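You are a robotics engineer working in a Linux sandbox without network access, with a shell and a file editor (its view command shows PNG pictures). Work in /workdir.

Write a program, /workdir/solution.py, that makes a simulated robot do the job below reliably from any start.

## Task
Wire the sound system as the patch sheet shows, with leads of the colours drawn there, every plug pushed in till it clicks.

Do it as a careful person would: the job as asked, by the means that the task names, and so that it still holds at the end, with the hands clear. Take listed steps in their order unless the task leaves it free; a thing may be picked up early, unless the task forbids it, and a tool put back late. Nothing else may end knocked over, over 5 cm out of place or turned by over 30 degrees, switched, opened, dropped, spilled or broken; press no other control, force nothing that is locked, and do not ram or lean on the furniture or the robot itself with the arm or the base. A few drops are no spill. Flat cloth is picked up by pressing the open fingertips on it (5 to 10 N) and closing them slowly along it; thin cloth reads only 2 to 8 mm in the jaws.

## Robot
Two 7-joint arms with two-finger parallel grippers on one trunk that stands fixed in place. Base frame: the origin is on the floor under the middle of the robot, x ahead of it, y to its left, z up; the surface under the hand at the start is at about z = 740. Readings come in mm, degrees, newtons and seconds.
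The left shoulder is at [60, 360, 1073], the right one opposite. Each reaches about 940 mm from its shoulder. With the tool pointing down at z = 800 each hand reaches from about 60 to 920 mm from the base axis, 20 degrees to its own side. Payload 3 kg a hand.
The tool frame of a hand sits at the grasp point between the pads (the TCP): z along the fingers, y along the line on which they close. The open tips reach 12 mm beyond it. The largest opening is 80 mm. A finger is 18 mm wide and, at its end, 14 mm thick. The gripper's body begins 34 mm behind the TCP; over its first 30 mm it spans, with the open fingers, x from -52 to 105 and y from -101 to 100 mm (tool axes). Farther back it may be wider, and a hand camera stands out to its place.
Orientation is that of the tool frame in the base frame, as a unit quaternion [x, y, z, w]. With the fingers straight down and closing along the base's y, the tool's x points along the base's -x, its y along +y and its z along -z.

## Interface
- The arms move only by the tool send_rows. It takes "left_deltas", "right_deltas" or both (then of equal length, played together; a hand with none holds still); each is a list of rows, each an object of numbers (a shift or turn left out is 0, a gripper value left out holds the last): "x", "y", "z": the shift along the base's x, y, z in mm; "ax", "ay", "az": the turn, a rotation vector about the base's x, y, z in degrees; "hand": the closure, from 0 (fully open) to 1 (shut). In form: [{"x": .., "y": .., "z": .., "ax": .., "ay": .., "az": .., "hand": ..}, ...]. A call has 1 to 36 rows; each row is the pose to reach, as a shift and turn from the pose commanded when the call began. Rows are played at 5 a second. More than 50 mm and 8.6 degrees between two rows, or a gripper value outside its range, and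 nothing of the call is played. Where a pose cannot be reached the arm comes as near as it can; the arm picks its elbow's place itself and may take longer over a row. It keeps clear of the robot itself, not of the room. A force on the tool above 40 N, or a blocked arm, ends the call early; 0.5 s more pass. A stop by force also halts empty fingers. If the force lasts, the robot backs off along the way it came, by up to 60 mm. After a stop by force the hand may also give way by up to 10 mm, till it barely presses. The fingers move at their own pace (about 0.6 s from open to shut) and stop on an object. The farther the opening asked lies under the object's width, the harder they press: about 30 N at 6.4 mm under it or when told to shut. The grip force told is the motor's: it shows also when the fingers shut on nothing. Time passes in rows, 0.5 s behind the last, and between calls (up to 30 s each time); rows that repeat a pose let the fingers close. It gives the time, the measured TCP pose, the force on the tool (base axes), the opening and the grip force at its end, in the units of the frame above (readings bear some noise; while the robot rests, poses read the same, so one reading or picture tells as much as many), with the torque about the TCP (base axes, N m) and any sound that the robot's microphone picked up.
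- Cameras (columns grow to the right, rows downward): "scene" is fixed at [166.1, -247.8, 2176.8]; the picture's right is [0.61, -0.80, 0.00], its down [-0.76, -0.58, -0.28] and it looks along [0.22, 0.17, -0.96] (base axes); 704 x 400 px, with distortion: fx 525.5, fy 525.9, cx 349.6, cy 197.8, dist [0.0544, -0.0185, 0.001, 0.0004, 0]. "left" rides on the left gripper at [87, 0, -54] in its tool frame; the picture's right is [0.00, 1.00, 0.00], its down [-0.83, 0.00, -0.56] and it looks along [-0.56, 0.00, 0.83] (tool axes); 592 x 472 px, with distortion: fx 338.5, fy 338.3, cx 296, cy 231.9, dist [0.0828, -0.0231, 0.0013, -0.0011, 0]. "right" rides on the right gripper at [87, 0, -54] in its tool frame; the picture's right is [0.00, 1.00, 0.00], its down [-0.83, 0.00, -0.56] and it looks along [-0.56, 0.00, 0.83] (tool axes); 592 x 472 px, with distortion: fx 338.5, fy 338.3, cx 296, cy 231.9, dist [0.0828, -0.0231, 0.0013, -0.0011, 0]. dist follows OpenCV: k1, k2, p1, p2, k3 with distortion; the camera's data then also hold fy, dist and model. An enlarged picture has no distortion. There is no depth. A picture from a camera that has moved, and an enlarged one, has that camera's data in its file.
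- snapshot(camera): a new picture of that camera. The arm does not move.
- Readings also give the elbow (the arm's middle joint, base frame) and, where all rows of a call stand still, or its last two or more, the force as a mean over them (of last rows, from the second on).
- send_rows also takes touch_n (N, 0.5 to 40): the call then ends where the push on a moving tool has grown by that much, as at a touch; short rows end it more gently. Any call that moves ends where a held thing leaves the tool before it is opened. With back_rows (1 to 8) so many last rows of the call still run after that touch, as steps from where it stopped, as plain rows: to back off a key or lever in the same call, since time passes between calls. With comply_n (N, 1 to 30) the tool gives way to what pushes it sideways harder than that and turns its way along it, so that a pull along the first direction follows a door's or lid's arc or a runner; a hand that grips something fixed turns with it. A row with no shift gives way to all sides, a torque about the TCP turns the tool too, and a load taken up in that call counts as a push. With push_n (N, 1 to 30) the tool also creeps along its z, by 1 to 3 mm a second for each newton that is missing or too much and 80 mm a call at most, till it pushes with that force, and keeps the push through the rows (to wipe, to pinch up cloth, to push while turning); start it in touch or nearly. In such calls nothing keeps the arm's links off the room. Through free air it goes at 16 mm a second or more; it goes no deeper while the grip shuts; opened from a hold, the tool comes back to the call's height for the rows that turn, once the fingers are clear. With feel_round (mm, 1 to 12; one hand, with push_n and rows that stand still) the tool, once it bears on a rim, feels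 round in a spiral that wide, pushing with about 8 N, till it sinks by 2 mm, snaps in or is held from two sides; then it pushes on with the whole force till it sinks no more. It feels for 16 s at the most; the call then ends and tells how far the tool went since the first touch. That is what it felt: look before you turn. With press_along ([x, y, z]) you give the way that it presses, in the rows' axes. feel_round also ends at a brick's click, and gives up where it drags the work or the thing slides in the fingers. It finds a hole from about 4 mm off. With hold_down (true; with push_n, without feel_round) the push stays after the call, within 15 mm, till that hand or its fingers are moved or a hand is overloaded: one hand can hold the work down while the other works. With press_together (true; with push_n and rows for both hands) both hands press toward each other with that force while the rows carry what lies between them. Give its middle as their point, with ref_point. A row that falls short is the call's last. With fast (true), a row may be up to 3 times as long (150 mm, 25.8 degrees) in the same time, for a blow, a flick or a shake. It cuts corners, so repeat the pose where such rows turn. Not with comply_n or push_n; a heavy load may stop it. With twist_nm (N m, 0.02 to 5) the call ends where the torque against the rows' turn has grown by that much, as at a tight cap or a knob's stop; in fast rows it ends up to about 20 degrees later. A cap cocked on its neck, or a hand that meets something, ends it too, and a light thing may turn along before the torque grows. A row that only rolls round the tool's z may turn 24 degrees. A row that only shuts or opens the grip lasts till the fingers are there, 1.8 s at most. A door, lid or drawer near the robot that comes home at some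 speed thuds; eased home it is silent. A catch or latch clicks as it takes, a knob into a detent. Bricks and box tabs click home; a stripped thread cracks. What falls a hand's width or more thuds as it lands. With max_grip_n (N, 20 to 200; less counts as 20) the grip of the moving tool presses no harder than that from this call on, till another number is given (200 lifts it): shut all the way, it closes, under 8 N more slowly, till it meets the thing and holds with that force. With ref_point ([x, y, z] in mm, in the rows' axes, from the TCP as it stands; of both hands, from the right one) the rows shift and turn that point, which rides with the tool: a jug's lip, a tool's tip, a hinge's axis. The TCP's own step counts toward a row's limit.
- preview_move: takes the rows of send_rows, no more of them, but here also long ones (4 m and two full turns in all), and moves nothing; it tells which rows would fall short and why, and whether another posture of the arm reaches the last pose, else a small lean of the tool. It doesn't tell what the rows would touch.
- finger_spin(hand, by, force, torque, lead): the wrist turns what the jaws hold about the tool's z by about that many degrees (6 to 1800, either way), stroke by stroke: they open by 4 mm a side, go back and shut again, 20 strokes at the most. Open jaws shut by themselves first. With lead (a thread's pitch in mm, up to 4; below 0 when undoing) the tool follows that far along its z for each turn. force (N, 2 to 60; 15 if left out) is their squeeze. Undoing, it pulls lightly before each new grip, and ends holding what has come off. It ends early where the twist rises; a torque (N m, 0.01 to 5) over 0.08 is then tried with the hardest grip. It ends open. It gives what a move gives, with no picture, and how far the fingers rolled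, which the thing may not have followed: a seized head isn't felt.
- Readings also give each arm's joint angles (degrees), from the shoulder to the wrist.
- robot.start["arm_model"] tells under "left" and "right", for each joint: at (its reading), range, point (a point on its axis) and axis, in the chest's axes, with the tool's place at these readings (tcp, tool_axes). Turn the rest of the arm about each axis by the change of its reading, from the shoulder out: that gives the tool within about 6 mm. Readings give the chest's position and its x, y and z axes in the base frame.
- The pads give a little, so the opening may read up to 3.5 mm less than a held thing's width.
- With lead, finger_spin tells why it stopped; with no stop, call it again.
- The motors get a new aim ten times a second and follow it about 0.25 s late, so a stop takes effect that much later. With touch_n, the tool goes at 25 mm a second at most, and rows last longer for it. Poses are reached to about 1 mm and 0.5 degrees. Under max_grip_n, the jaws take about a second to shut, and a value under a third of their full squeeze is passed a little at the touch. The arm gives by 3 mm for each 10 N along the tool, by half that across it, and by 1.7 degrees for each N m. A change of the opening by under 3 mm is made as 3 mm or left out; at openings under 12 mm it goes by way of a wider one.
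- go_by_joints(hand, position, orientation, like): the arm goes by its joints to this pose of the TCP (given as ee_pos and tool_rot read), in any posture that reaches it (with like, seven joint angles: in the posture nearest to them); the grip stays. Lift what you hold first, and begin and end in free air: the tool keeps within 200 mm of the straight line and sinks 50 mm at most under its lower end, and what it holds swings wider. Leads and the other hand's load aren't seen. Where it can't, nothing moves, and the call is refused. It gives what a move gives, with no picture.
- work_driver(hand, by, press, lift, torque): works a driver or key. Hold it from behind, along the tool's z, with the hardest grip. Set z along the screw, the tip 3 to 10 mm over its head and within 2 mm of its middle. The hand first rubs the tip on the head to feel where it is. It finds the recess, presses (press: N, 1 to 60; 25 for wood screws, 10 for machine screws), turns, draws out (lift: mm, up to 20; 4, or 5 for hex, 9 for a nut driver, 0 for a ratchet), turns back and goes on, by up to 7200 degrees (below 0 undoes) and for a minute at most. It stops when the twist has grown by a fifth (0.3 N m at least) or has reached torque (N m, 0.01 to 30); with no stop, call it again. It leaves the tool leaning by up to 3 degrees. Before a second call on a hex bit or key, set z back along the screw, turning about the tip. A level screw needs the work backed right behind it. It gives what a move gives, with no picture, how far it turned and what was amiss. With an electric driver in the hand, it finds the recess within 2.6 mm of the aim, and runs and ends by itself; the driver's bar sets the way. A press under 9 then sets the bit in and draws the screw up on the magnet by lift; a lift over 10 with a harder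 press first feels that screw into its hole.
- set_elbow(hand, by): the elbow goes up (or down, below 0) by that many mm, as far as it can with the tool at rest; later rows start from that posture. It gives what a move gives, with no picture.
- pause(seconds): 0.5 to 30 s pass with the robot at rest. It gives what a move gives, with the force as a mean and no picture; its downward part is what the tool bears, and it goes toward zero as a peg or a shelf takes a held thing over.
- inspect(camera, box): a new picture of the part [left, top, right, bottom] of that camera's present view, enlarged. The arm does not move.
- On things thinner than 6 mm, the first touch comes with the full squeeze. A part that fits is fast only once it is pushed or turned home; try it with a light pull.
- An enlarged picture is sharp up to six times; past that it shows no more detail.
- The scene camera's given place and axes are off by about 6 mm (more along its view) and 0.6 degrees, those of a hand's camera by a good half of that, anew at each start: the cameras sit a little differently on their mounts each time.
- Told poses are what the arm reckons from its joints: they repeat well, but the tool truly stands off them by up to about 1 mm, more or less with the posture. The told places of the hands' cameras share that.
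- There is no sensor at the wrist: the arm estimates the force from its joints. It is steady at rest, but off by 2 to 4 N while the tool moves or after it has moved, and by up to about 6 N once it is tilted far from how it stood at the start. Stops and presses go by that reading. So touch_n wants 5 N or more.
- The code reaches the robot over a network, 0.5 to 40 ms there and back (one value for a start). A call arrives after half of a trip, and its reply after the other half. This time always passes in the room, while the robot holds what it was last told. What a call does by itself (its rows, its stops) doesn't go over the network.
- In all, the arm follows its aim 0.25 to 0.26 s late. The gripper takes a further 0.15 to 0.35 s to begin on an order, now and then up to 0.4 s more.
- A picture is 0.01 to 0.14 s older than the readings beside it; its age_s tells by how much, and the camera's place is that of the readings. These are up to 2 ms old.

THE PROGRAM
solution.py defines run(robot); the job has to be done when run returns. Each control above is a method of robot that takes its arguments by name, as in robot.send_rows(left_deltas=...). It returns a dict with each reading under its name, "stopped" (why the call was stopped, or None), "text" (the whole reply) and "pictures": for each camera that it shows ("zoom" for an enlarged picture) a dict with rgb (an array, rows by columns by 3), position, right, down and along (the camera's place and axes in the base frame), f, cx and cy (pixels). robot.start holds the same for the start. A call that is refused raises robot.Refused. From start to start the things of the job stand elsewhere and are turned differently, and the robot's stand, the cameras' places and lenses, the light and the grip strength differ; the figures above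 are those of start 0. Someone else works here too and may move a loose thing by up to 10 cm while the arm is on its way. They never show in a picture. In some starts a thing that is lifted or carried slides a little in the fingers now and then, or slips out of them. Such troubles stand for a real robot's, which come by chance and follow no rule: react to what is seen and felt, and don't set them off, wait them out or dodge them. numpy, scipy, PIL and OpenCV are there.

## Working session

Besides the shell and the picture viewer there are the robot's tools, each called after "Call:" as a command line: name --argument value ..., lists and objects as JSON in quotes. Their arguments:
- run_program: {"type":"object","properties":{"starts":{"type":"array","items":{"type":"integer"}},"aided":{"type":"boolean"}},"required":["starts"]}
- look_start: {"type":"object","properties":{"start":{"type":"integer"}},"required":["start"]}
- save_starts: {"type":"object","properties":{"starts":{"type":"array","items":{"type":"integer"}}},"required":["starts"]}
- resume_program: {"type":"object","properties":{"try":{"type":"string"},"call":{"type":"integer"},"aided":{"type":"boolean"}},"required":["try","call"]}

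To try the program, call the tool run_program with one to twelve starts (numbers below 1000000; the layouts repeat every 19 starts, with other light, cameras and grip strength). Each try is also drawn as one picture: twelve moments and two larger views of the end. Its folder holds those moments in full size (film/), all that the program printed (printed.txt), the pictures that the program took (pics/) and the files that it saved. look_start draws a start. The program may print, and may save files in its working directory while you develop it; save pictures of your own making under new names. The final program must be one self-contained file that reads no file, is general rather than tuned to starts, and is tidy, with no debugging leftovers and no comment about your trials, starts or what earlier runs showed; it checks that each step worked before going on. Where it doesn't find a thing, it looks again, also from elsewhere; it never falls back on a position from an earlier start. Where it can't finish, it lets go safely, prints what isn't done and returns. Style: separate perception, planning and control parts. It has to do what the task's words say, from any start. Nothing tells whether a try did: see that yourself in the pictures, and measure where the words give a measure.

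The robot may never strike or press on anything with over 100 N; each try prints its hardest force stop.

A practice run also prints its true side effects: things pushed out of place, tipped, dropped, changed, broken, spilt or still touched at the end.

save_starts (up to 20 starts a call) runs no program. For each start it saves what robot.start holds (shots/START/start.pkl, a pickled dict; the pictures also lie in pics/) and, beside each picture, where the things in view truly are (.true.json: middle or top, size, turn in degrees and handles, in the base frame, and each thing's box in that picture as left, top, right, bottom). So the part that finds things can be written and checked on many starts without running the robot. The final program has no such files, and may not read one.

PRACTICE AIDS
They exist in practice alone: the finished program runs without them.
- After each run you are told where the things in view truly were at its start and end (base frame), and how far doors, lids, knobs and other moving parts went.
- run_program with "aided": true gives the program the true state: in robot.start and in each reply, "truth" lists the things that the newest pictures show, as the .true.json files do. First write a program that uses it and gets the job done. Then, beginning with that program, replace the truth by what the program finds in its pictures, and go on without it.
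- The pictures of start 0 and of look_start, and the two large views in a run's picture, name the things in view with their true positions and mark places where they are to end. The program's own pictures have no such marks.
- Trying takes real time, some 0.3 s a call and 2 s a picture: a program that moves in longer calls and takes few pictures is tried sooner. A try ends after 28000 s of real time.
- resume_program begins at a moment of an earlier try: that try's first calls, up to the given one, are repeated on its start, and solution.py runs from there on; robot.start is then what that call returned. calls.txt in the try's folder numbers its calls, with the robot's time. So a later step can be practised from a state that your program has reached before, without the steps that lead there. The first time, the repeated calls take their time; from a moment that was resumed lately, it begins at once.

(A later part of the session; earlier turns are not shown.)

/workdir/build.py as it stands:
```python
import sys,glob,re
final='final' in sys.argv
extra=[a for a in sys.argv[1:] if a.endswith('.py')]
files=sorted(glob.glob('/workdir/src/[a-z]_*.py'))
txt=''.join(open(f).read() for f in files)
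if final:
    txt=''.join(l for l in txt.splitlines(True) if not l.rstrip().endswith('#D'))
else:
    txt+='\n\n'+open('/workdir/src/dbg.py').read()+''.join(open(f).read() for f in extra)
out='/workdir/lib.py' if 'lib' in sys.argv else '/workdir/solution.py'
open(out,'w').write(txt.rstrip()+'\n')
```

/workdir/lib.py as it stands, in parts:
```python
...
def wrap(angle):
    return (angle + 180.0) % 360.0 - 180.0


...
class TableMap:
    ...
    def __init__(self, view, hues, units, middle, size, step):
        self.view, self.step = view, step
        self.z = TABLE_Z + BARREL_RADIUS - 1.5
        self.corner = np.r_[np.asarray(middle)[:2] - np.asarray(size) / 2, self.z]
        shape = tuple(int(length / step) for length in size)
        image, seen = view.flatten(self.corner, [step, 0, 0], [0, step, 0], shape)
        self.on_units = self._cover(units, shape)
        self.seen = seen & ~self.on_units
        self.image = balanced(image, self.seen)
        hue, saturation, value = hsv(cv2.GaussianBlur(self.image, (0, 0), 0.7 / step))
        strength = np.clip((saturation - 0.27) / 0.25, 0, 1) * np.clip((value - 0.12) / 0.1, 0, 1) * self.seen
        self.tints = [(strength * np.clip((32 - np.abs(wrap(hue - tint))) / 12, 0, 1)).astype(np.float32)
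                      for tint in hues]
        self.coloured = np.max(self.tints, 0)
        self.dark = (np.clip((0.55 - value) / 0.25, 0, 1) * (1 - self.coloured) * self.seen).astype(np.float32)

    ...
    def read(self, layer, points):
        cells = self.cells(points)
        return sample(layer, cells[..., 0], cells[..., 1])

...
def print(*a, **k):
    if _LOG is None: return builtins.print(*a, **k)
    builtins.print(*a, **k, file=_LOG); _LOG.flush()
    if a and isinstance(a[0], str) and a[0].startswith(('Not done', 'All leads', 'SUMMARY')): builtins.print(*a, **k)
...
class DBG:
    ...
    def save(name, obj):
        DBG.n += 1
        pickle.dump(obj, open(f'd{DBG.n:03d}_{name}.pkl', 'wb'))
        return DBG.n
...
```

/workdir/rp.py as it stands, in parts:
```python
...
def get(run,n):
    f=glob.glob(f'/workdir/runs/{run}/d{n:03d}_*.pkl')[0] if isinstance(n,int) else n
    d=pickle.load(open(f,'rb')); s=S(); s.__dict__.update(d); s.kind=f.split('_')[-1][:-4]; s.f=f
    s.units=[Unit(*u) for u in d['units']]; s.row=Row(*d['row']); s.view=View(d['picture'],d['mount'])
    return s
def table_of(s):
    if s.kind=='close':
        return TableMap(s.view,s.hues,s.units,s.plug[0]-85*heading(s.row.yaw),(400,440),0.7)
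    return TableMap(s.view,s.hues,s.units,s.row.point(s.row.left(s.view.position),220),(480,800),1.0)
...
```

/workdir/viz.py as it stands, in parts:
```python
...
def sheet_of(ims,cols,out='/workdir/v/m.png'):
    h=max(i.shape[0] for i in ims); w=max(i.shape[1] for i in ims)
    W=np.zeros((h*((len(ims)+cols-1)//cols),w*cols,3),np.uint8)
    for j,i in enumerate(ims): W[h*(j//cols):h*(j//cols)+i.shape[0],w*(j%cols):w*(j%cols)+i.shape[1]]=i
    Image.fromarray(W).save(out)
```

View /workdir/v/m.png

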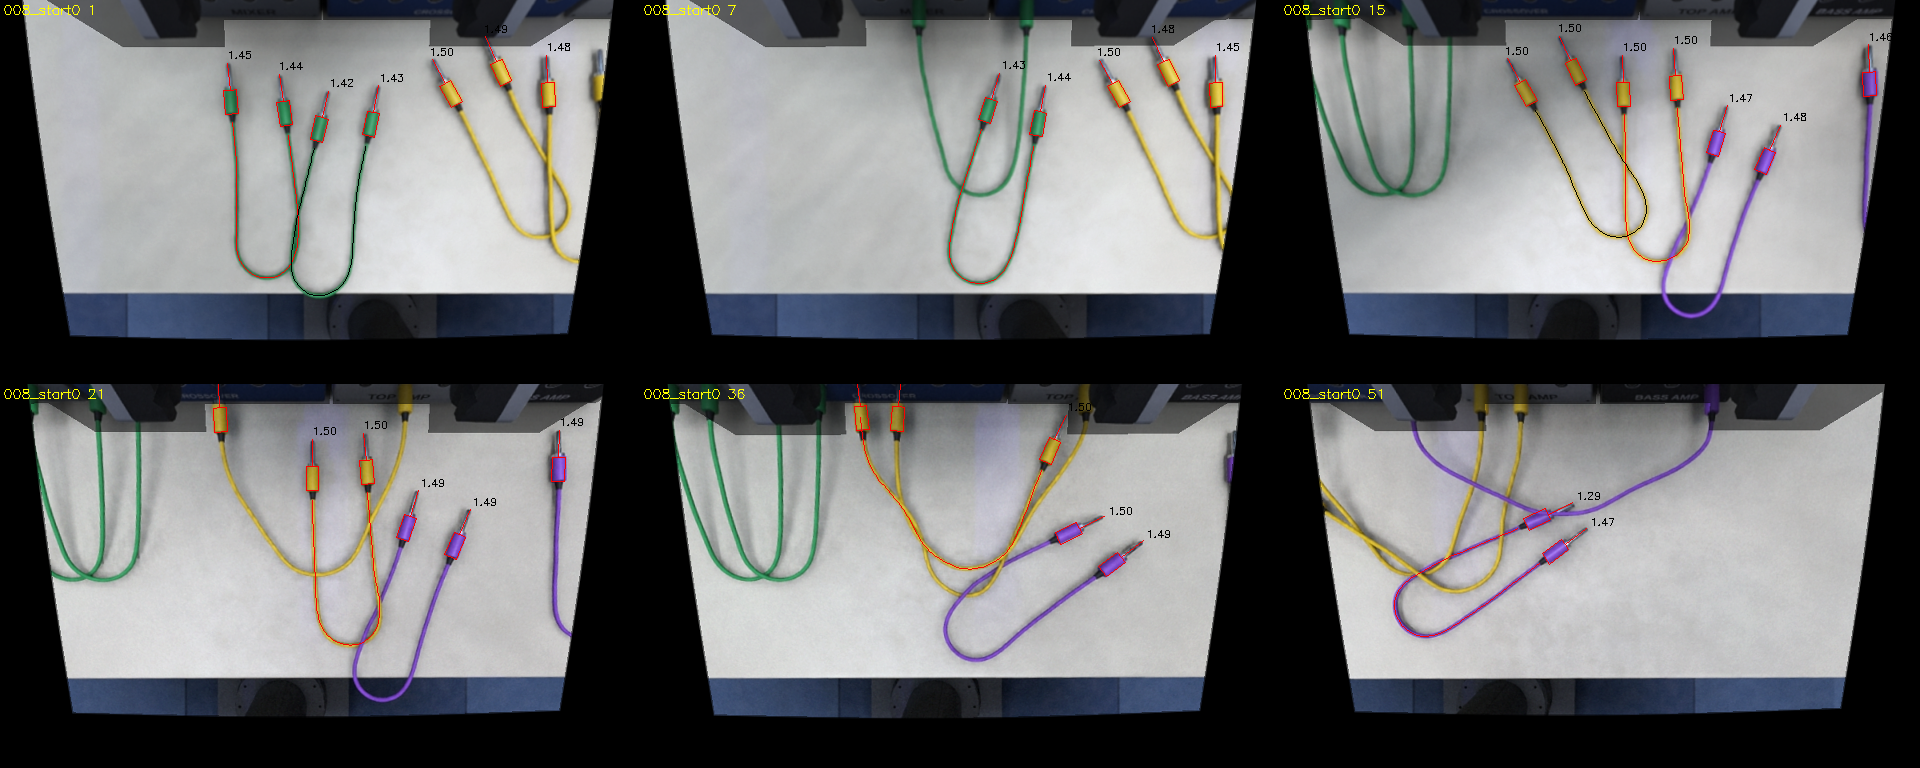

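```bash
cd /workdir && grep -n -B2 -A3 'stopped in' runs/008_start0/log.txt | grep -v "^--" | cut -c1-330 | head -70; cat t_exp.py
```

```text
41-   t48.6 l n4 [583.5 129.3 791.1] e[-0.8 -0.7 -0.5] r[-0.1  0.1  0. ] F[-0.7, -2.6, 1.5] w14.4 j[16, 30, 5, 127, -30, 13, 49]  
42-HELD 3 [-0.7  0.4  0.2] {'size': [16.0, 16.0, 74.0], 'yaw': -90.0, 'tilt': 88, 'foot_top_z': [775.0, 793.0]}
43:   t55.7 l n4 [583.5 129.3 791.1] e[37.4 -0.7  2. ] r[ 0.5  1.4 -0.7] F[-3.9, -3.0, 0.2] w14.4 j[13, 34, 8, 119, -27, 19, 43] {'push_n': 25.0, 'feel_round': 4.0} ['the left tool went since the first touch: [31.1, -0.3, 2.4]', 'heard: snap', 'stopped in row 4 (left hand): it sank and bears again, or is held from two sides; the
44-PUSH (1, 0) True True [ 2.4 -0.7  2. ]
45-   t56.8 l n1 [620.9 128.6 793.1] e[0.1 0.  0. ] r[0. 0. 0.] F[-1.4, -2.2, -0.4] w24.8 j[13, 34, 8, 119, -27, 19, 43]  
46-   t57.6 l n1 [617.9 128.6 818.1] e[ 0.5  0.4 -0.3] r[0. 0. 0.] F[-0.4, -3.0, 0.2] w24.8 j[12, 30, 10, 121, -25, 21, 42]  
61-   t77.1 l n4 [583.9 251.5 790.4] e[-0.1 -0.  -0.6] r[-0.   0.2  0.2] F[0.0, -2.5, 0.1] w14.8 j[-4, 28, 11, 134, -40, 9, 44]  
62-HELD 6 [-0.8  0.5  0.3] {'size': [16.0, 16.0, 74.0], 'yaw': -89.0, 'tilt': 90, 'foot_top_z': [774.0, 793.0]}
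63:   t83.3 l n4 [583.9 251.5 790.4] e[38.1 -1.5  2.2] r[ 0.3  4.  -0.3] F[-3.0, -4.5, -1.2] w14.8 j[-10, 32, 18, 125, -33, 19, 35] {'push_n': 25.0, 'feel_round': 4.0} ['the left tool went since the first touch: [31.8, -1.1, 3.3]', 'heard: snap', 'stopped in row 4 (left hand): it sank and bears again, or is held from two sides; 
64-PUSH (0, 1) True True [ 3.1 -1.5  2.2]
65-   t84.4 l n1 [622.  250.  792.6] e[0.1 0.  0. ] r[0. 0. 0.] F[-2.1, -4.1, -0.5] w24.8 j[-10, 32, 18, 125, -33, 19, 35]  
66-   t85.3 l n1 [619.  250.  817.6] e[ 0.1  0.4 -0.2] r[-0.  -0.1 -0. ] F[-0.9, -2.4, 0.1] w24.8 j[-12, 28, 20, 127, -30, 21, 33]  
77-   t94.8 l n5 [421.5 121.9 872. ] e[-0.1  0.4 -0.5] r[ 0.2  0.3 -0.1] F[-0.1, -1.8, 0.2] w14.4 j[-12, 3, 44, 152, -10, 22, 31]  
78-   t95.7 l n2 [421.5 121.9 794.5] e[-0.1 -0.2  0.1] r[0.1 0.1 0.1] F[-0.4, -1.8, 1.8] w14.4 j[1, 19, 25, 148, -42, 14, 55]  
79:   t98.3 l n9 [421.5 121.9 752.5] e[0.  0.5 0.5] r[0.  0.1 0.2] F[-0.7, -1.8, 0.0] w14.4 j[8, 27, 16, 144, -54, 10, 65] {'touch_n': 9.0} ['stops so far: 1, the hardest at 40 N', 'stopped in row 9 (left hand): the force on the tool passed its limit at 40 N (the readings are from ']
80-   t99.2 l n1 [421.5 122.4 753. ] e[0. 0. 0.] r[0. 0. 0.] F[-0.7, -1.9, 0.2] w3.6 j[8, 27, 16, 144, -54, 10, 65]  ['stops so far: 1, the hardest at 40 N']
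81-   t101.7 l n10 [391.5 101.9 761.5] e[ 1.1  0.2 -0.1] r[0.  0.1 0. ] F[0.8, -1.7, -0.2] w3.6 j[12, 24, 17, 147, -54, 10, 70] {'touch_n': 10.0} ['stops so far: 1, the hardest at 40 N']
82-   t102.7 l n2 [391.5 101.9 755.2] e[ 0.4 -0.4 -0.5] r[0.  0.1 0. ] F[-1.5, -1.8, 1.0] w3.6 j[13, 26, 15, 146, -56, 9, 71] {'touch_n': 6.0} ['stops so far: 1, the hardest at 40 N']
98-   t121.3 l n4 [586.  204.9 790.5] e[ 0.3 -0.3 -0.7] r[ 0.1  0.1 -0.2] F[0.3, -2.8, 0.9] w14.4 j[2, 29, 11, 131, -41, 12, 51]  ['stops so far: 1, the hardest at 40 N']
99-HELD 11 [1.7 0.  0.4] {'size': [16.0, 16.0, 74.0], 'yaw': -89.0, 'tilt': 90, 'foot_top_z': [775.0, 792.0]}
100:   t127.0 l n4 [586.  204.9 790.5] e[33.3  0.4  2.1] r[-0.   2.2 -1.4] F[-1.6, -1.8, 1.3] w14.8 j[-4, 32, 16, 124, -35, 18, 42] {'push_n': 25.0, 'feel_round': 4.0} ['the left tool went since the first touch: [30.2, 0.2, 2.7]', 'heard: snap', 'stops so far: 1, the hardest at 40 N', 'stopped in row 4 (left hand): it sank and b
101-PUSH (0, 2) True True [-1.7 -0.5  2.1]
102-   t128.1 l n1 [619.3 205.3 792.6] e[ 0.  -0.1  0. ] r[0. 0. 0.] F[-1.0, -1.7, 1.8] w24.8 j[-4, 32, 16, 124, -35, 18, 42]  ['stops so far: 1, the hardest at 40 N']
103-   t128.8 l n1 [616.3 205.2 817.6] e[ 0.4 -0.1 -1. ] r[0.1 0.  0. ] F[0.9, -2.3, -1.0] w24.8 j[-5, 29, 18, 126, -33, 20, 40]  ['stops so far: 1, the hardest at 40 N']
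118-   t148.0 l n4 [584.3  84.7 790.2] e[ 0.3  0.1 -0.9] r[-0.   0.2  0. ] F[-0.5, -1.5, 0.2] w14.8 j[21, 33, 5, 122, -29, 16, 52]  ['stops so far: 1, the hardest at 40 N']
119-HELD 14 [ 0.4 -0.8 -0.4] {'size': [16.0, 16.0, 74.0], 'yaw': -91.0, 'tilt': 91, 'foot_top_z': [774.0, 793.0]}
120:   t153.3 l n4 [584.3  84.7 790.2] e[35.8 -1.4  2.2] r[ 0.7  3.4 -0.5] F[-3.0, -3.4, 1.3] w14.8 j[16, 36, 9, 114, -24, 24, 45] {'push_n': 25.0, 'feel_round': 4.0} ['the left tool went since the first touch: [30.2, -0.8, 2.6]', 'heard: snap', 'stops so far: 1, the hardest at 40 N', 'stopped in row 4 (left hand): it sank and b
121-PUSH (1, 1) True True [ 0.8 -1.5  2.2]
122-   t154.5 l n1 [620.1  83.3 792.4] e[0.  0.1 0. ] r[-0.  0.  0.] F[-1.6, -2.7, 0.4] w24.8 j[16, 36, 9, 114, -24, 24, 45]  ['stops so far: 1, the hardest at 40 N']
123-   t155.2 l n1 [617.1  83.3 817.4] e[ 0.3  0.1 -1.4] r[0.  0.1 0. ] F[-0.4, -1.6, -0.3] w24.8 j[16, 33, 11, 116, -23, 26, 44]  ['stops so far: 1, the hardest at 40 N']
138-   t175.8 l n4 [584.4  -5.6 790.4] e[ 0.1 -0.2 -0.3] r[0.1 0.1 0.2] F[-1.2, -1.6, -0.3] w14.4 j[24, 38, 11, 111, -33, 24, 62]  ['stops so far: 1, the hardest at 40 N']
139-HELD 17 [-1.5 -0.2  0. ] {'size': [16.0, 16.0, 74.0], 'yaw': -90.0, 'tilt': 90, 'foot_top_z': [776.0, 793.0]}
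140:   t180.4 l n4 [584.4  -5.6 790.4] e[17.9 -1.3 -0.3] r[0.2 0.2 0.1] F[-1.2, -4.0, 1.7] w14.8 j[23, 40, 11, 108, -32, 26, 59] {'push_n': 25.0, 'feel_round': 4.0} ['the left tool went since the first touch: [10.8, -0.6, -0.1]', 'stops so far: 1, the hardest at 40 N', 'stopped in row 4 (left hand): it sank and bears again, or i
141-   t181.7 l n4 [602.3  -6.9 790.1] e[ 1.7 -0.7 -0.5] r[0.2 0.6 0.1] F[-30.7, 4.2, 6.7] w14.8 j[23, 41, 11, 107, -31, 27, 58] {'push_n': 30.0} ['stops so far: 1, the hardest at 40 N']
142-PUSH (1, 3) False True [-15.4  -2.1  -0.8]
143-   t183.5 l n1 [604.   -7.6 789.6] e[-0.2  0.3  0.5] r[0.1 0.1 0.1] F[0.1, -1.2, 0.8] w24.8 j[23, 41, 11, 107, -31, 27, 58]  ['stops so far: 1, the hardest at 40 N']
161-   t209.2 r n4 [ 581.7 -218.9  790.2] e[-0.7 -0.7 -0.5] r[0.1 0.1 0. ] F[0.0, 0.6, 0.5] w14.4 j[20, 27, -5, 135, -8, 6, 23]  ['stops so far: 1, the hardest at 40 N']
162-HELD 20 [-1.   0.6 -0.8] {'size': [16.0, 16.0, 74.0], 'yaw': -90.0, 'tilt': 89, 'foot_top_z': [775.0, 791.0]}
163:   t216.1 r n4 [ 581.7 -218.9  790.2] e[35.3 -1.2  2.6] r[-0.1  1.6 -0.1] F[-1.6, 0.0, -1.0] w14.8 j[17, 30, -3, 128, -6, 12, 20] {'push_n': 25.0, 'feel_round': 4.0} ['the right tool went since the first touch: [30.5, -0.6, 3.4]', 'heard: snap', 'stops so far: 1, the hardest at 40 N', 'stopped in row 4 (right hand): it sank 
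164-PUSH (2, 1) True True [ 0.3 -1.2  2.6]
165-   t217.0 r n1 [ 617.  -220.1  792.8] e[0.1 0.  0. ] r[0. 0. 0.] F[-0.8, -0.1, -0.5] w24.8 j[17, 30, -3, 128, -6, 12, 20]  ['stops so far: 1, the hardest at 40 N']
166-   t217.7 r n1 [ 614.  -220.1  817.8] e[ 0.6 -0.  -0.6] r[0. 0. 0.] F[-1.0, -0.5, -2.1] w24.8 j[17, 26, -3, 129, -6, 15, 20]  ['stops so far: 1, the hardest at 40 N']
179-   t235.1 l n17 [ 335.2 -159.2  872. ] e[ 1.2  0.2 -0.5] r[0.  0.3 0. ] F[0.1, -2.5, -0.3] w13.6 j[34, 25, 28, 122, -17, 34, -17]  ['stops so far: 1, the hardest at 40 N']
180-   t236.0 l n2 [ 335.2 -159.2  794.5] e[ 0.2  1.1 -0.2] r[0.1 0.2 0. ] F[-0.7, -0.9, 0.3] w13.6 j[38, 35, 22, 120, -23, 26, -13]  ['stops so far: 1, the hardest at 40 N']
181:   t238.7 l n9 [ 335.2 -159.2  752.5] e[ 1.1 -0.2  4.3] r[-0.2  0.3  0. ] F[0.5, -2.0, 3.0] w14.0 j[40, 40, 19, 118, -25, 23, -12] {'touch_n': 9.0} ['stops so far: 1, the hardest at 40 N', 'stopped in row 9 (left hand): the force on the tool changed by as much as was asked; the commanded p']
182-   t239.4 l n1 [ 336.3 -159.4  756.8] e[0. 0. 0.] r[0. 0. 0.] F[0.3, -1.9, 3.1] w14.0 j[40, 40, 19, 118, -25, 23, -12]  ['stops so far: 1, the hardest at 40 N']
183-   t241.3 l n3 [ 336.3 -159.4  872. ] e[-0.1 -0.6 -0.8] r[0. 0. 0.] F[0.5, -2.4, -0.6] w13.6 j[33, 25, 28, 121, -17, 34, -17]  ['stops so far: 1, the hardest at 40 N']
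184-   t244.4 l n13 [ 480.8 -146.1 1069.1] e[-0.7 -0.1 -0.5] r[ 0.1  0.1 -0.2] F[-0.4, -0.1, 0.1] w80.0 j[33, 34, 18, 71, 9, 93, 48]  ['stops so far: 1, the hardest at 40 N']
193-   t258.1 r n13 [ 335.8 -156.9  872. ] e[ 0.5  0.1 -0.9] r[0.1 0.4 0.2] F[1.6, -2.6, 0.0] w13.6 j[28, -10, 10, 168, 14, 21, -65]  ['stops so far: 1, the hardest at 40 N']
194-   t259.0 r n2 [ 335.8 -156.9  794.5] e[ 0.2  0.  -0.5] r[0.1 0.5 0.2] F[0.0, -2.0, 1.7] w13.6 j[28, 9, 12, 165, 22, 4, -72]  ['stops so far: 1, the hardest at 40 N']
195:   t261.6 r n9 [ 335.8 -156.9  752.5] e[0.8 0.1 0.5] r[-0.   0.4  0.2] F[-1.8, -1.9, 0.3] w13.6 j[24, 20, 15, 162, 23, -4, -74] {'touch_n': 9.0} ['stops so far: 2, the hardest at 40 N', 'stopped in row 9 (right hand): the force on the tool passed its limit at 40 N (the readings are from']
196-   t262.7 r n1 [ 336.6 -156.8  753. ] e[-0.2 -0.1  0. ] r[0. 0. 0.] F[-1.3, -2.0, -0.1] w4.0 j[24, 20, 15, 162, 23, -4, -74]  ['stops so far: 2, the hardest at 40 N']
197-   t266.9 r n18 [335.7 -76.9 761.5] e[0.  0.  0.1] r[ 0.1 -0.3  0.1] F[0.7, -2.7, 1.2] w4.0 j[45, 20, 5, 155, 23, 2, -63] {'touch_n': 10.0} ['stops so far: 2, the hardest at 40 N']
198-   t267.8 r n2 [335.7 -76.9 755.2] e[-0.2 -0.6 -0.6] r[-0.1 -0.3  0.1] F[-0.9, -0.4, 2.0] w4.0 j[44, 22, 6, 154, 23, 1, -63] {'touch_n': 6.0} ['stops so far: 2, the hardest at 40 N']
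216-   t293.8 l n4 [585.1  39.  790.2] e[ 0.1 -0.1 -1. ] r[ 0.2 -0.2 -0.2] F[-0.8, -1.5, 1.3] w14.4 j[31, 35, 0, 118, -20, 18, 50]  ['stops so far: 2, the hardest at 40 N']
217-HELD 27 [-0.2  0.1  0.7] {'size': [16.0, 16.0, 74.0], 'yaw': -90.0, 'tilt': 91, 'foot_top_z': [775.0, 792.0]}
218:   t297.6 l n4 [585.1  39.  790.2] e[17.1 -0.9 -0.4] r[ 0.8  0.1 -0.5] F[-1.3, -0.8, 1.3] w14.8 j[30, 37, 0, 114, -20, 20, 48] {'push_n': 25.0, 'feel_round': 4.0} ['the left tool went since the first touch: [10.1, -0.3, 0.2]', 'stops so far: 2, the hardest at 40 N', 'stopped in row 4 (left hand): it sank and bears again, or 
219-   t298.9 l n4 [602.2  38.1 789.8] e[ 0.4 -0.3 -0.5] r[0.4 0.7 0.3] F[-29.9, 2.8, 7.4] w14.8 j[30, 37, 0, 114, -19, 21, 48] {'push_n': 30.0} ['stops so far: 2, the hardest at 40 N']
220-PUSH (1, 2) False True [-17.5  -1.2  -0.9]
221-   t300.9 l n1 [602.6  37.8 789.3] e[-0.1  0.1  0.6] r[-0.1 -0.   0.1] F[-1.2, -3.0, 1.4] w24.8 j[30, 37, 0, 114, -19, 21, 48]  ['stops so far: 2, the hardest at 40 N']
239-   t322.7 r n7 [490.9  -0.4 872. ] e[ 0.1 -0.  -0.5] r[-0.1 -0.3  0.3] F[-0.9, -1.7, 0.6] w13.6 j[45, 18, -5, 128, 2, 29, 7]  ['stops so far: 2, the hardest at 40 N']
240-   t323.6 r n2 [490.9  -0.4 794.5] e[-0.1  0.1  0.2] r[-0.1 -0.3  0.3] F[-0.4, -1.5, 0.9] w13.6 j[45, 29, -5, 127, 4, 20, 5]  ['stops so far: 2, the hardest at 40 N']
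241:   t326.1 r n9 [490.9  -0.4 752.5] e[1.2 0.3 8.5] r[-0.2 -0.5  0.3] F[0.9, -0.9, 3.3] w13.6 j[45, 34, -4, 125, 4, 17, 5] {'touch_n': 9.0} ['stops so far: 2, the hardest at 40 N', 'stopped in row 9 (right hand): the force on the tool changed by as much as was asked; the commanded ']
242-   t326.8 r n1 [492.1  -0.1 761. ] e[-0.2 -0.3 -0.1] r[ 0.1 -0.1  0. ] F[2.5, 0.9, 3.1] w13.6 j[45, 34, -4, 125, 4, 17, 5]  ['stops so far: 2, the hardest at 40 N']
243-   t327.9 r n3 [492.1  -0.1 872. ] e[-1.2 -1.1 -0.7] r[0.1 0.  0. ] F[0.1, -1.9, -1.1] w13.6 j[46, 18, -6, 128, 2, 29, 7]  ['stops so far: 2, the hardest at 40 N']
244-   t329.8 r n7 [ 480.7  -74.5 1069.1] e[-1.7 -0.9 -0.5] r[ 0.  -0.  -0.1] F[-0.7, -2.0, -0.1] w80.0 j[38, 6, -9, 109, 13, 87, 26]  ['stops so far: 2, the hardest at 40 N']
251-   t335.3 r n7 [ 573.8 -188.9  872. ] e[-0.9 -0.8 -0.4] r[ 0.1  0.1 -0.1] F[0.5, 0.0, 1.9] w28.0 j[44, 16, -24, 135, -5, 21, 50]  ['stops so far: 2, the hardest at 40 N']
252-   t336.3 r n2 [ 573.8 -188.9  796.5] e[-0.5 -0.7 -0.3] r[ 0.1  0.1 -0.1] F[-1.4, -0.5, -1.3] w28.0 j[39, 28, -19, 134, 0, 12, 48]  ['stops so far: 2, the hardest at 40 N']
253:   t338.2 r n9 [ 573.8 -188.9  754.5] e[-1.3 -0.6 18.1] r[ 0.   0.3 -0.1] F[-3.6, 1.5, 1.3] w28.0 j[38, 31, -17, 133, 0, 9, 48] {'touch_n': 9.0} ['stops so far: 2, the hardest at 40 N', 'stopped in row 7 (right hand): the force on the tool changed by as much as was asked; the commanded ']
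254-   t338.9 r n1 [ 572.5 -189.5  772.6] e[-0.1  0.2  0.3] r[ 0.1 -0.1 -0.1] F[-3.3, 1.2, 1.6] w28.0 j[38, 31, -17, 133, 1, 9, 48]  ['stops so far: 2, the hardest at 40 N']


def run(robot):
    arms = Arms(robot)
    h = 'left'
    def tr():
        r = robot.snapshot(camera=h)
        builtins.print([(t['centre'], t.get('yaw'), t.get('tilt')) for t in r['truth'] if t['name'] == 'jack plug' and abs(t['centre'][1] + 6) < 15 and t['centre'][2] > 770])
    tr()
    way = np.array([1., 0, 0])
    try:
        c = arms.press(h, way, 25., comply_n=2.0)
    except robot.Refused as e:
        builtins.print('refused', e); c = False
    tr()
    if not c:
        here = arms.aim[h]
        ring = [here.shifted([0, r * np.cos(a), r * np.sin(a)]) for a, r in zip(np.linspace(0, 4 * np.pi, 17), np.linspace(1, 3, 17))]
        arms.move(h, *ring, here, push_n=20., press_along=[1., 0, 0])
        tr()
    builtins.print(open('log.txt').read())
```

```bash
cd /workdir && ls shots | tr '\n' ' '; python3 -c "
from PIL import Image
import glob
fs=sorted(glob.glob('shots/*/pics/000_scene.png'),key=lambda f:int(f.split('/')[1]))[:20]
W=Image.new('RGB',(352*5,200*4))
for i,f in enumerate(fs): W.paste(Image.open(f).resize((352,200)),(352*(i%5),200*(i//5)))
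W.save('v/m.png'); print(len(fs))"
```

```text
0 1 10 11 12 13 14 15 16 17 18 2 3 4 5 6 7 8 9 19
```

View /workdir/v/m.png

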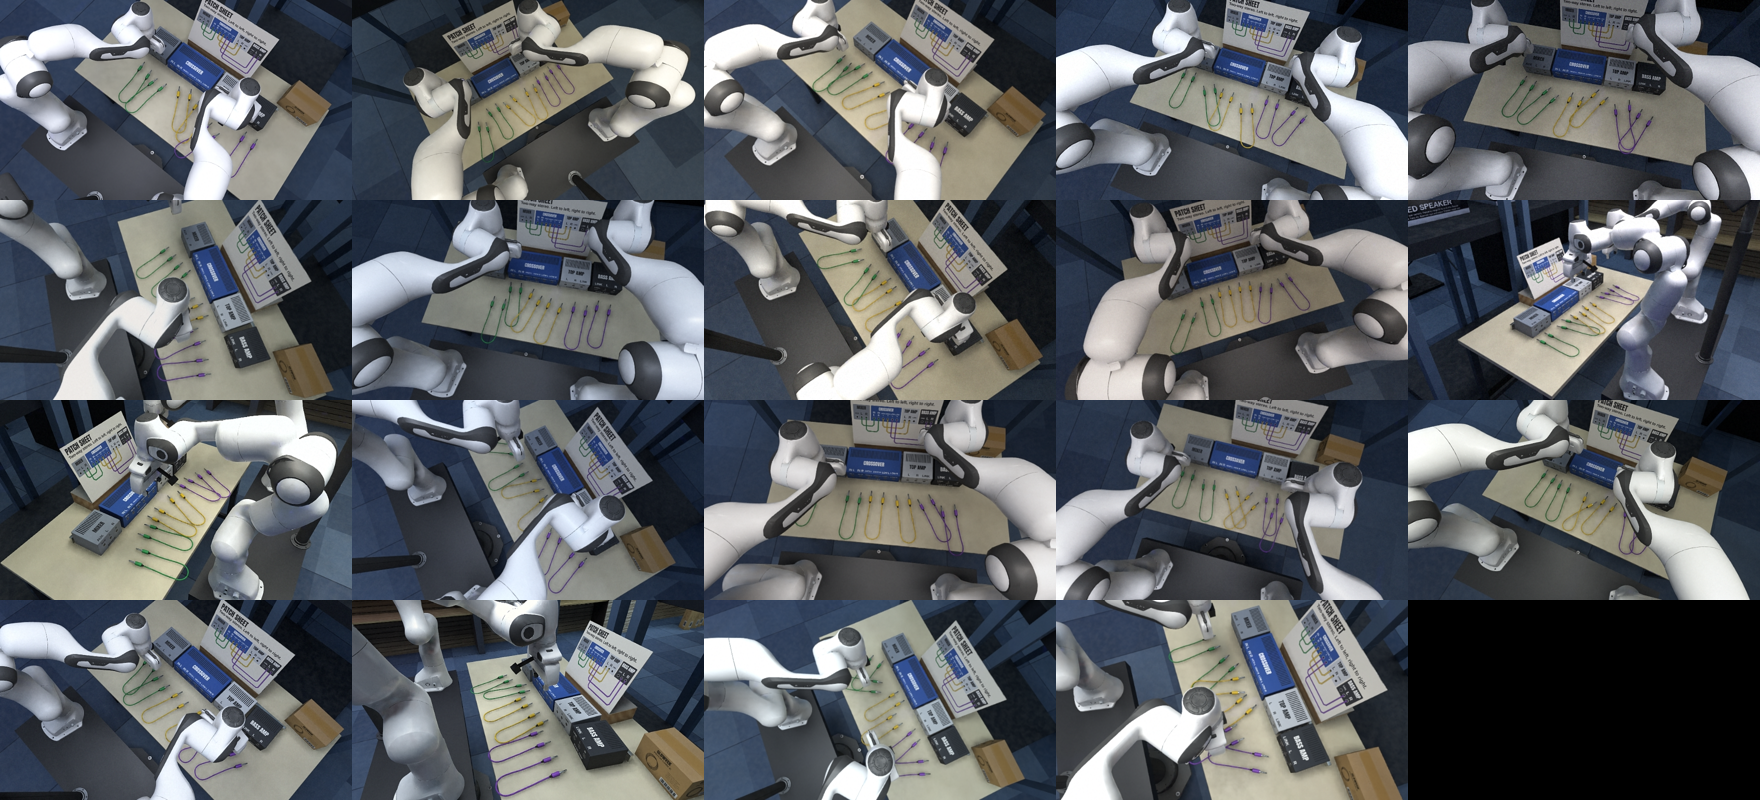

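```bash
cd /workdir && python3 - <<'E'
import re
s=open('src/d_leads.py').read()
old=s[s.index("        strength = np.clip((saturation - 0.27)"):s.index("        self.coloured = np.max(self.tints, 0)")]
new='''        self.tints = []
        for tint in hues:
            near = np.clip((32 - np.abs(wrap(hue - tint))) / 12, 0, 1) * np.clip((value - 0.12) / 0.1, 0, 1) * self.seen
            full = np.percentile(np.r_[saturation[(near > 0.9) & (saturation > 0.3)], 0.5], 70)
            self.tints.append((near * np.clip((saturation / max(full, 0.45) - 0.4) / 0.35, 0, 1)).astype(np.float32))
'''
s=s.replace(old,new)
open('src/d_leads.py','w').write(s)
E
python3 build.py lib; cat > t4.py <<'E'
from rp import *
import lib
# crops round plugs: image, tint, dark
ims=[]
for run,n in (('008_start5',23),('008_start0',51),('008_start0',36),('008_start0',7),('008_start5',7),('008_start0',53)):
    s=get(run,n); tm=table_of(s)
    print(run,n,s.kind,[(np.round(t['centre']).tolist(),t.get('yaw')) for t in s.truth if t['name']=='jack plug'][:3])
    a=np.clip(tm.image*200,0,255).astype(np.uint8)[::-1,::-1][:300,200:600]
    b=(np.stack([tm.tints[1],tm.tints[0],tm.tints[2]],-1)*255).astype(np.uint8); b=np.maximum(b,(tm.dark*128).astype(np.uint8)[...,None])[::-1,::-1][:300,200:600]
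    ims.append(cv2.resize(np.concatenate([a,b],0),None,fx=1.5,fy=1.2,interpolation=cv2.INTER_CUBIC))
sheet_of(ims,3)
E
python3 t4.py
```

```text
008_start5 23 scan [([634.0, 359.0, 786.0], -90.0), ([634.0, 233.0, 786.0], -90.0), ([634.0, 404.0, 786.0], -90.0)]
008_start0 51 scan [([634.0, 250.0, 786.0], -90.0), ([634.0, 128.0, 786.0], -90.0), ([634.0, 205.0, 786.0], -90.0)]
008_start0 36 scan [([634.0, 250.0, 786.0], -90.0), ([634.0, 128.0, 786.0], -90.0), ([634.0, 205.0, 786.0], -90.0)]
008_start0 7 scan [([634.0, 250.0, 787.0], -90.0), ([634.0, 128.0, 787.0], -90.0), ([533.0, 165.0, 748.0], -108.0)]
008_start5 7 scan [([508.0, 427.0, 748.0], -69.0), ([532.0, 364.0, 748.0], -69.0), ([634.0, 404.0, 786.0], -90.0)]
008_start0 53 scan [([634.0, 250.0, 786.0], -90.0), ([634.0, 128.0, 786.0], -90.0), ([634.0, 205.0, 786.0], -90.0)]
```

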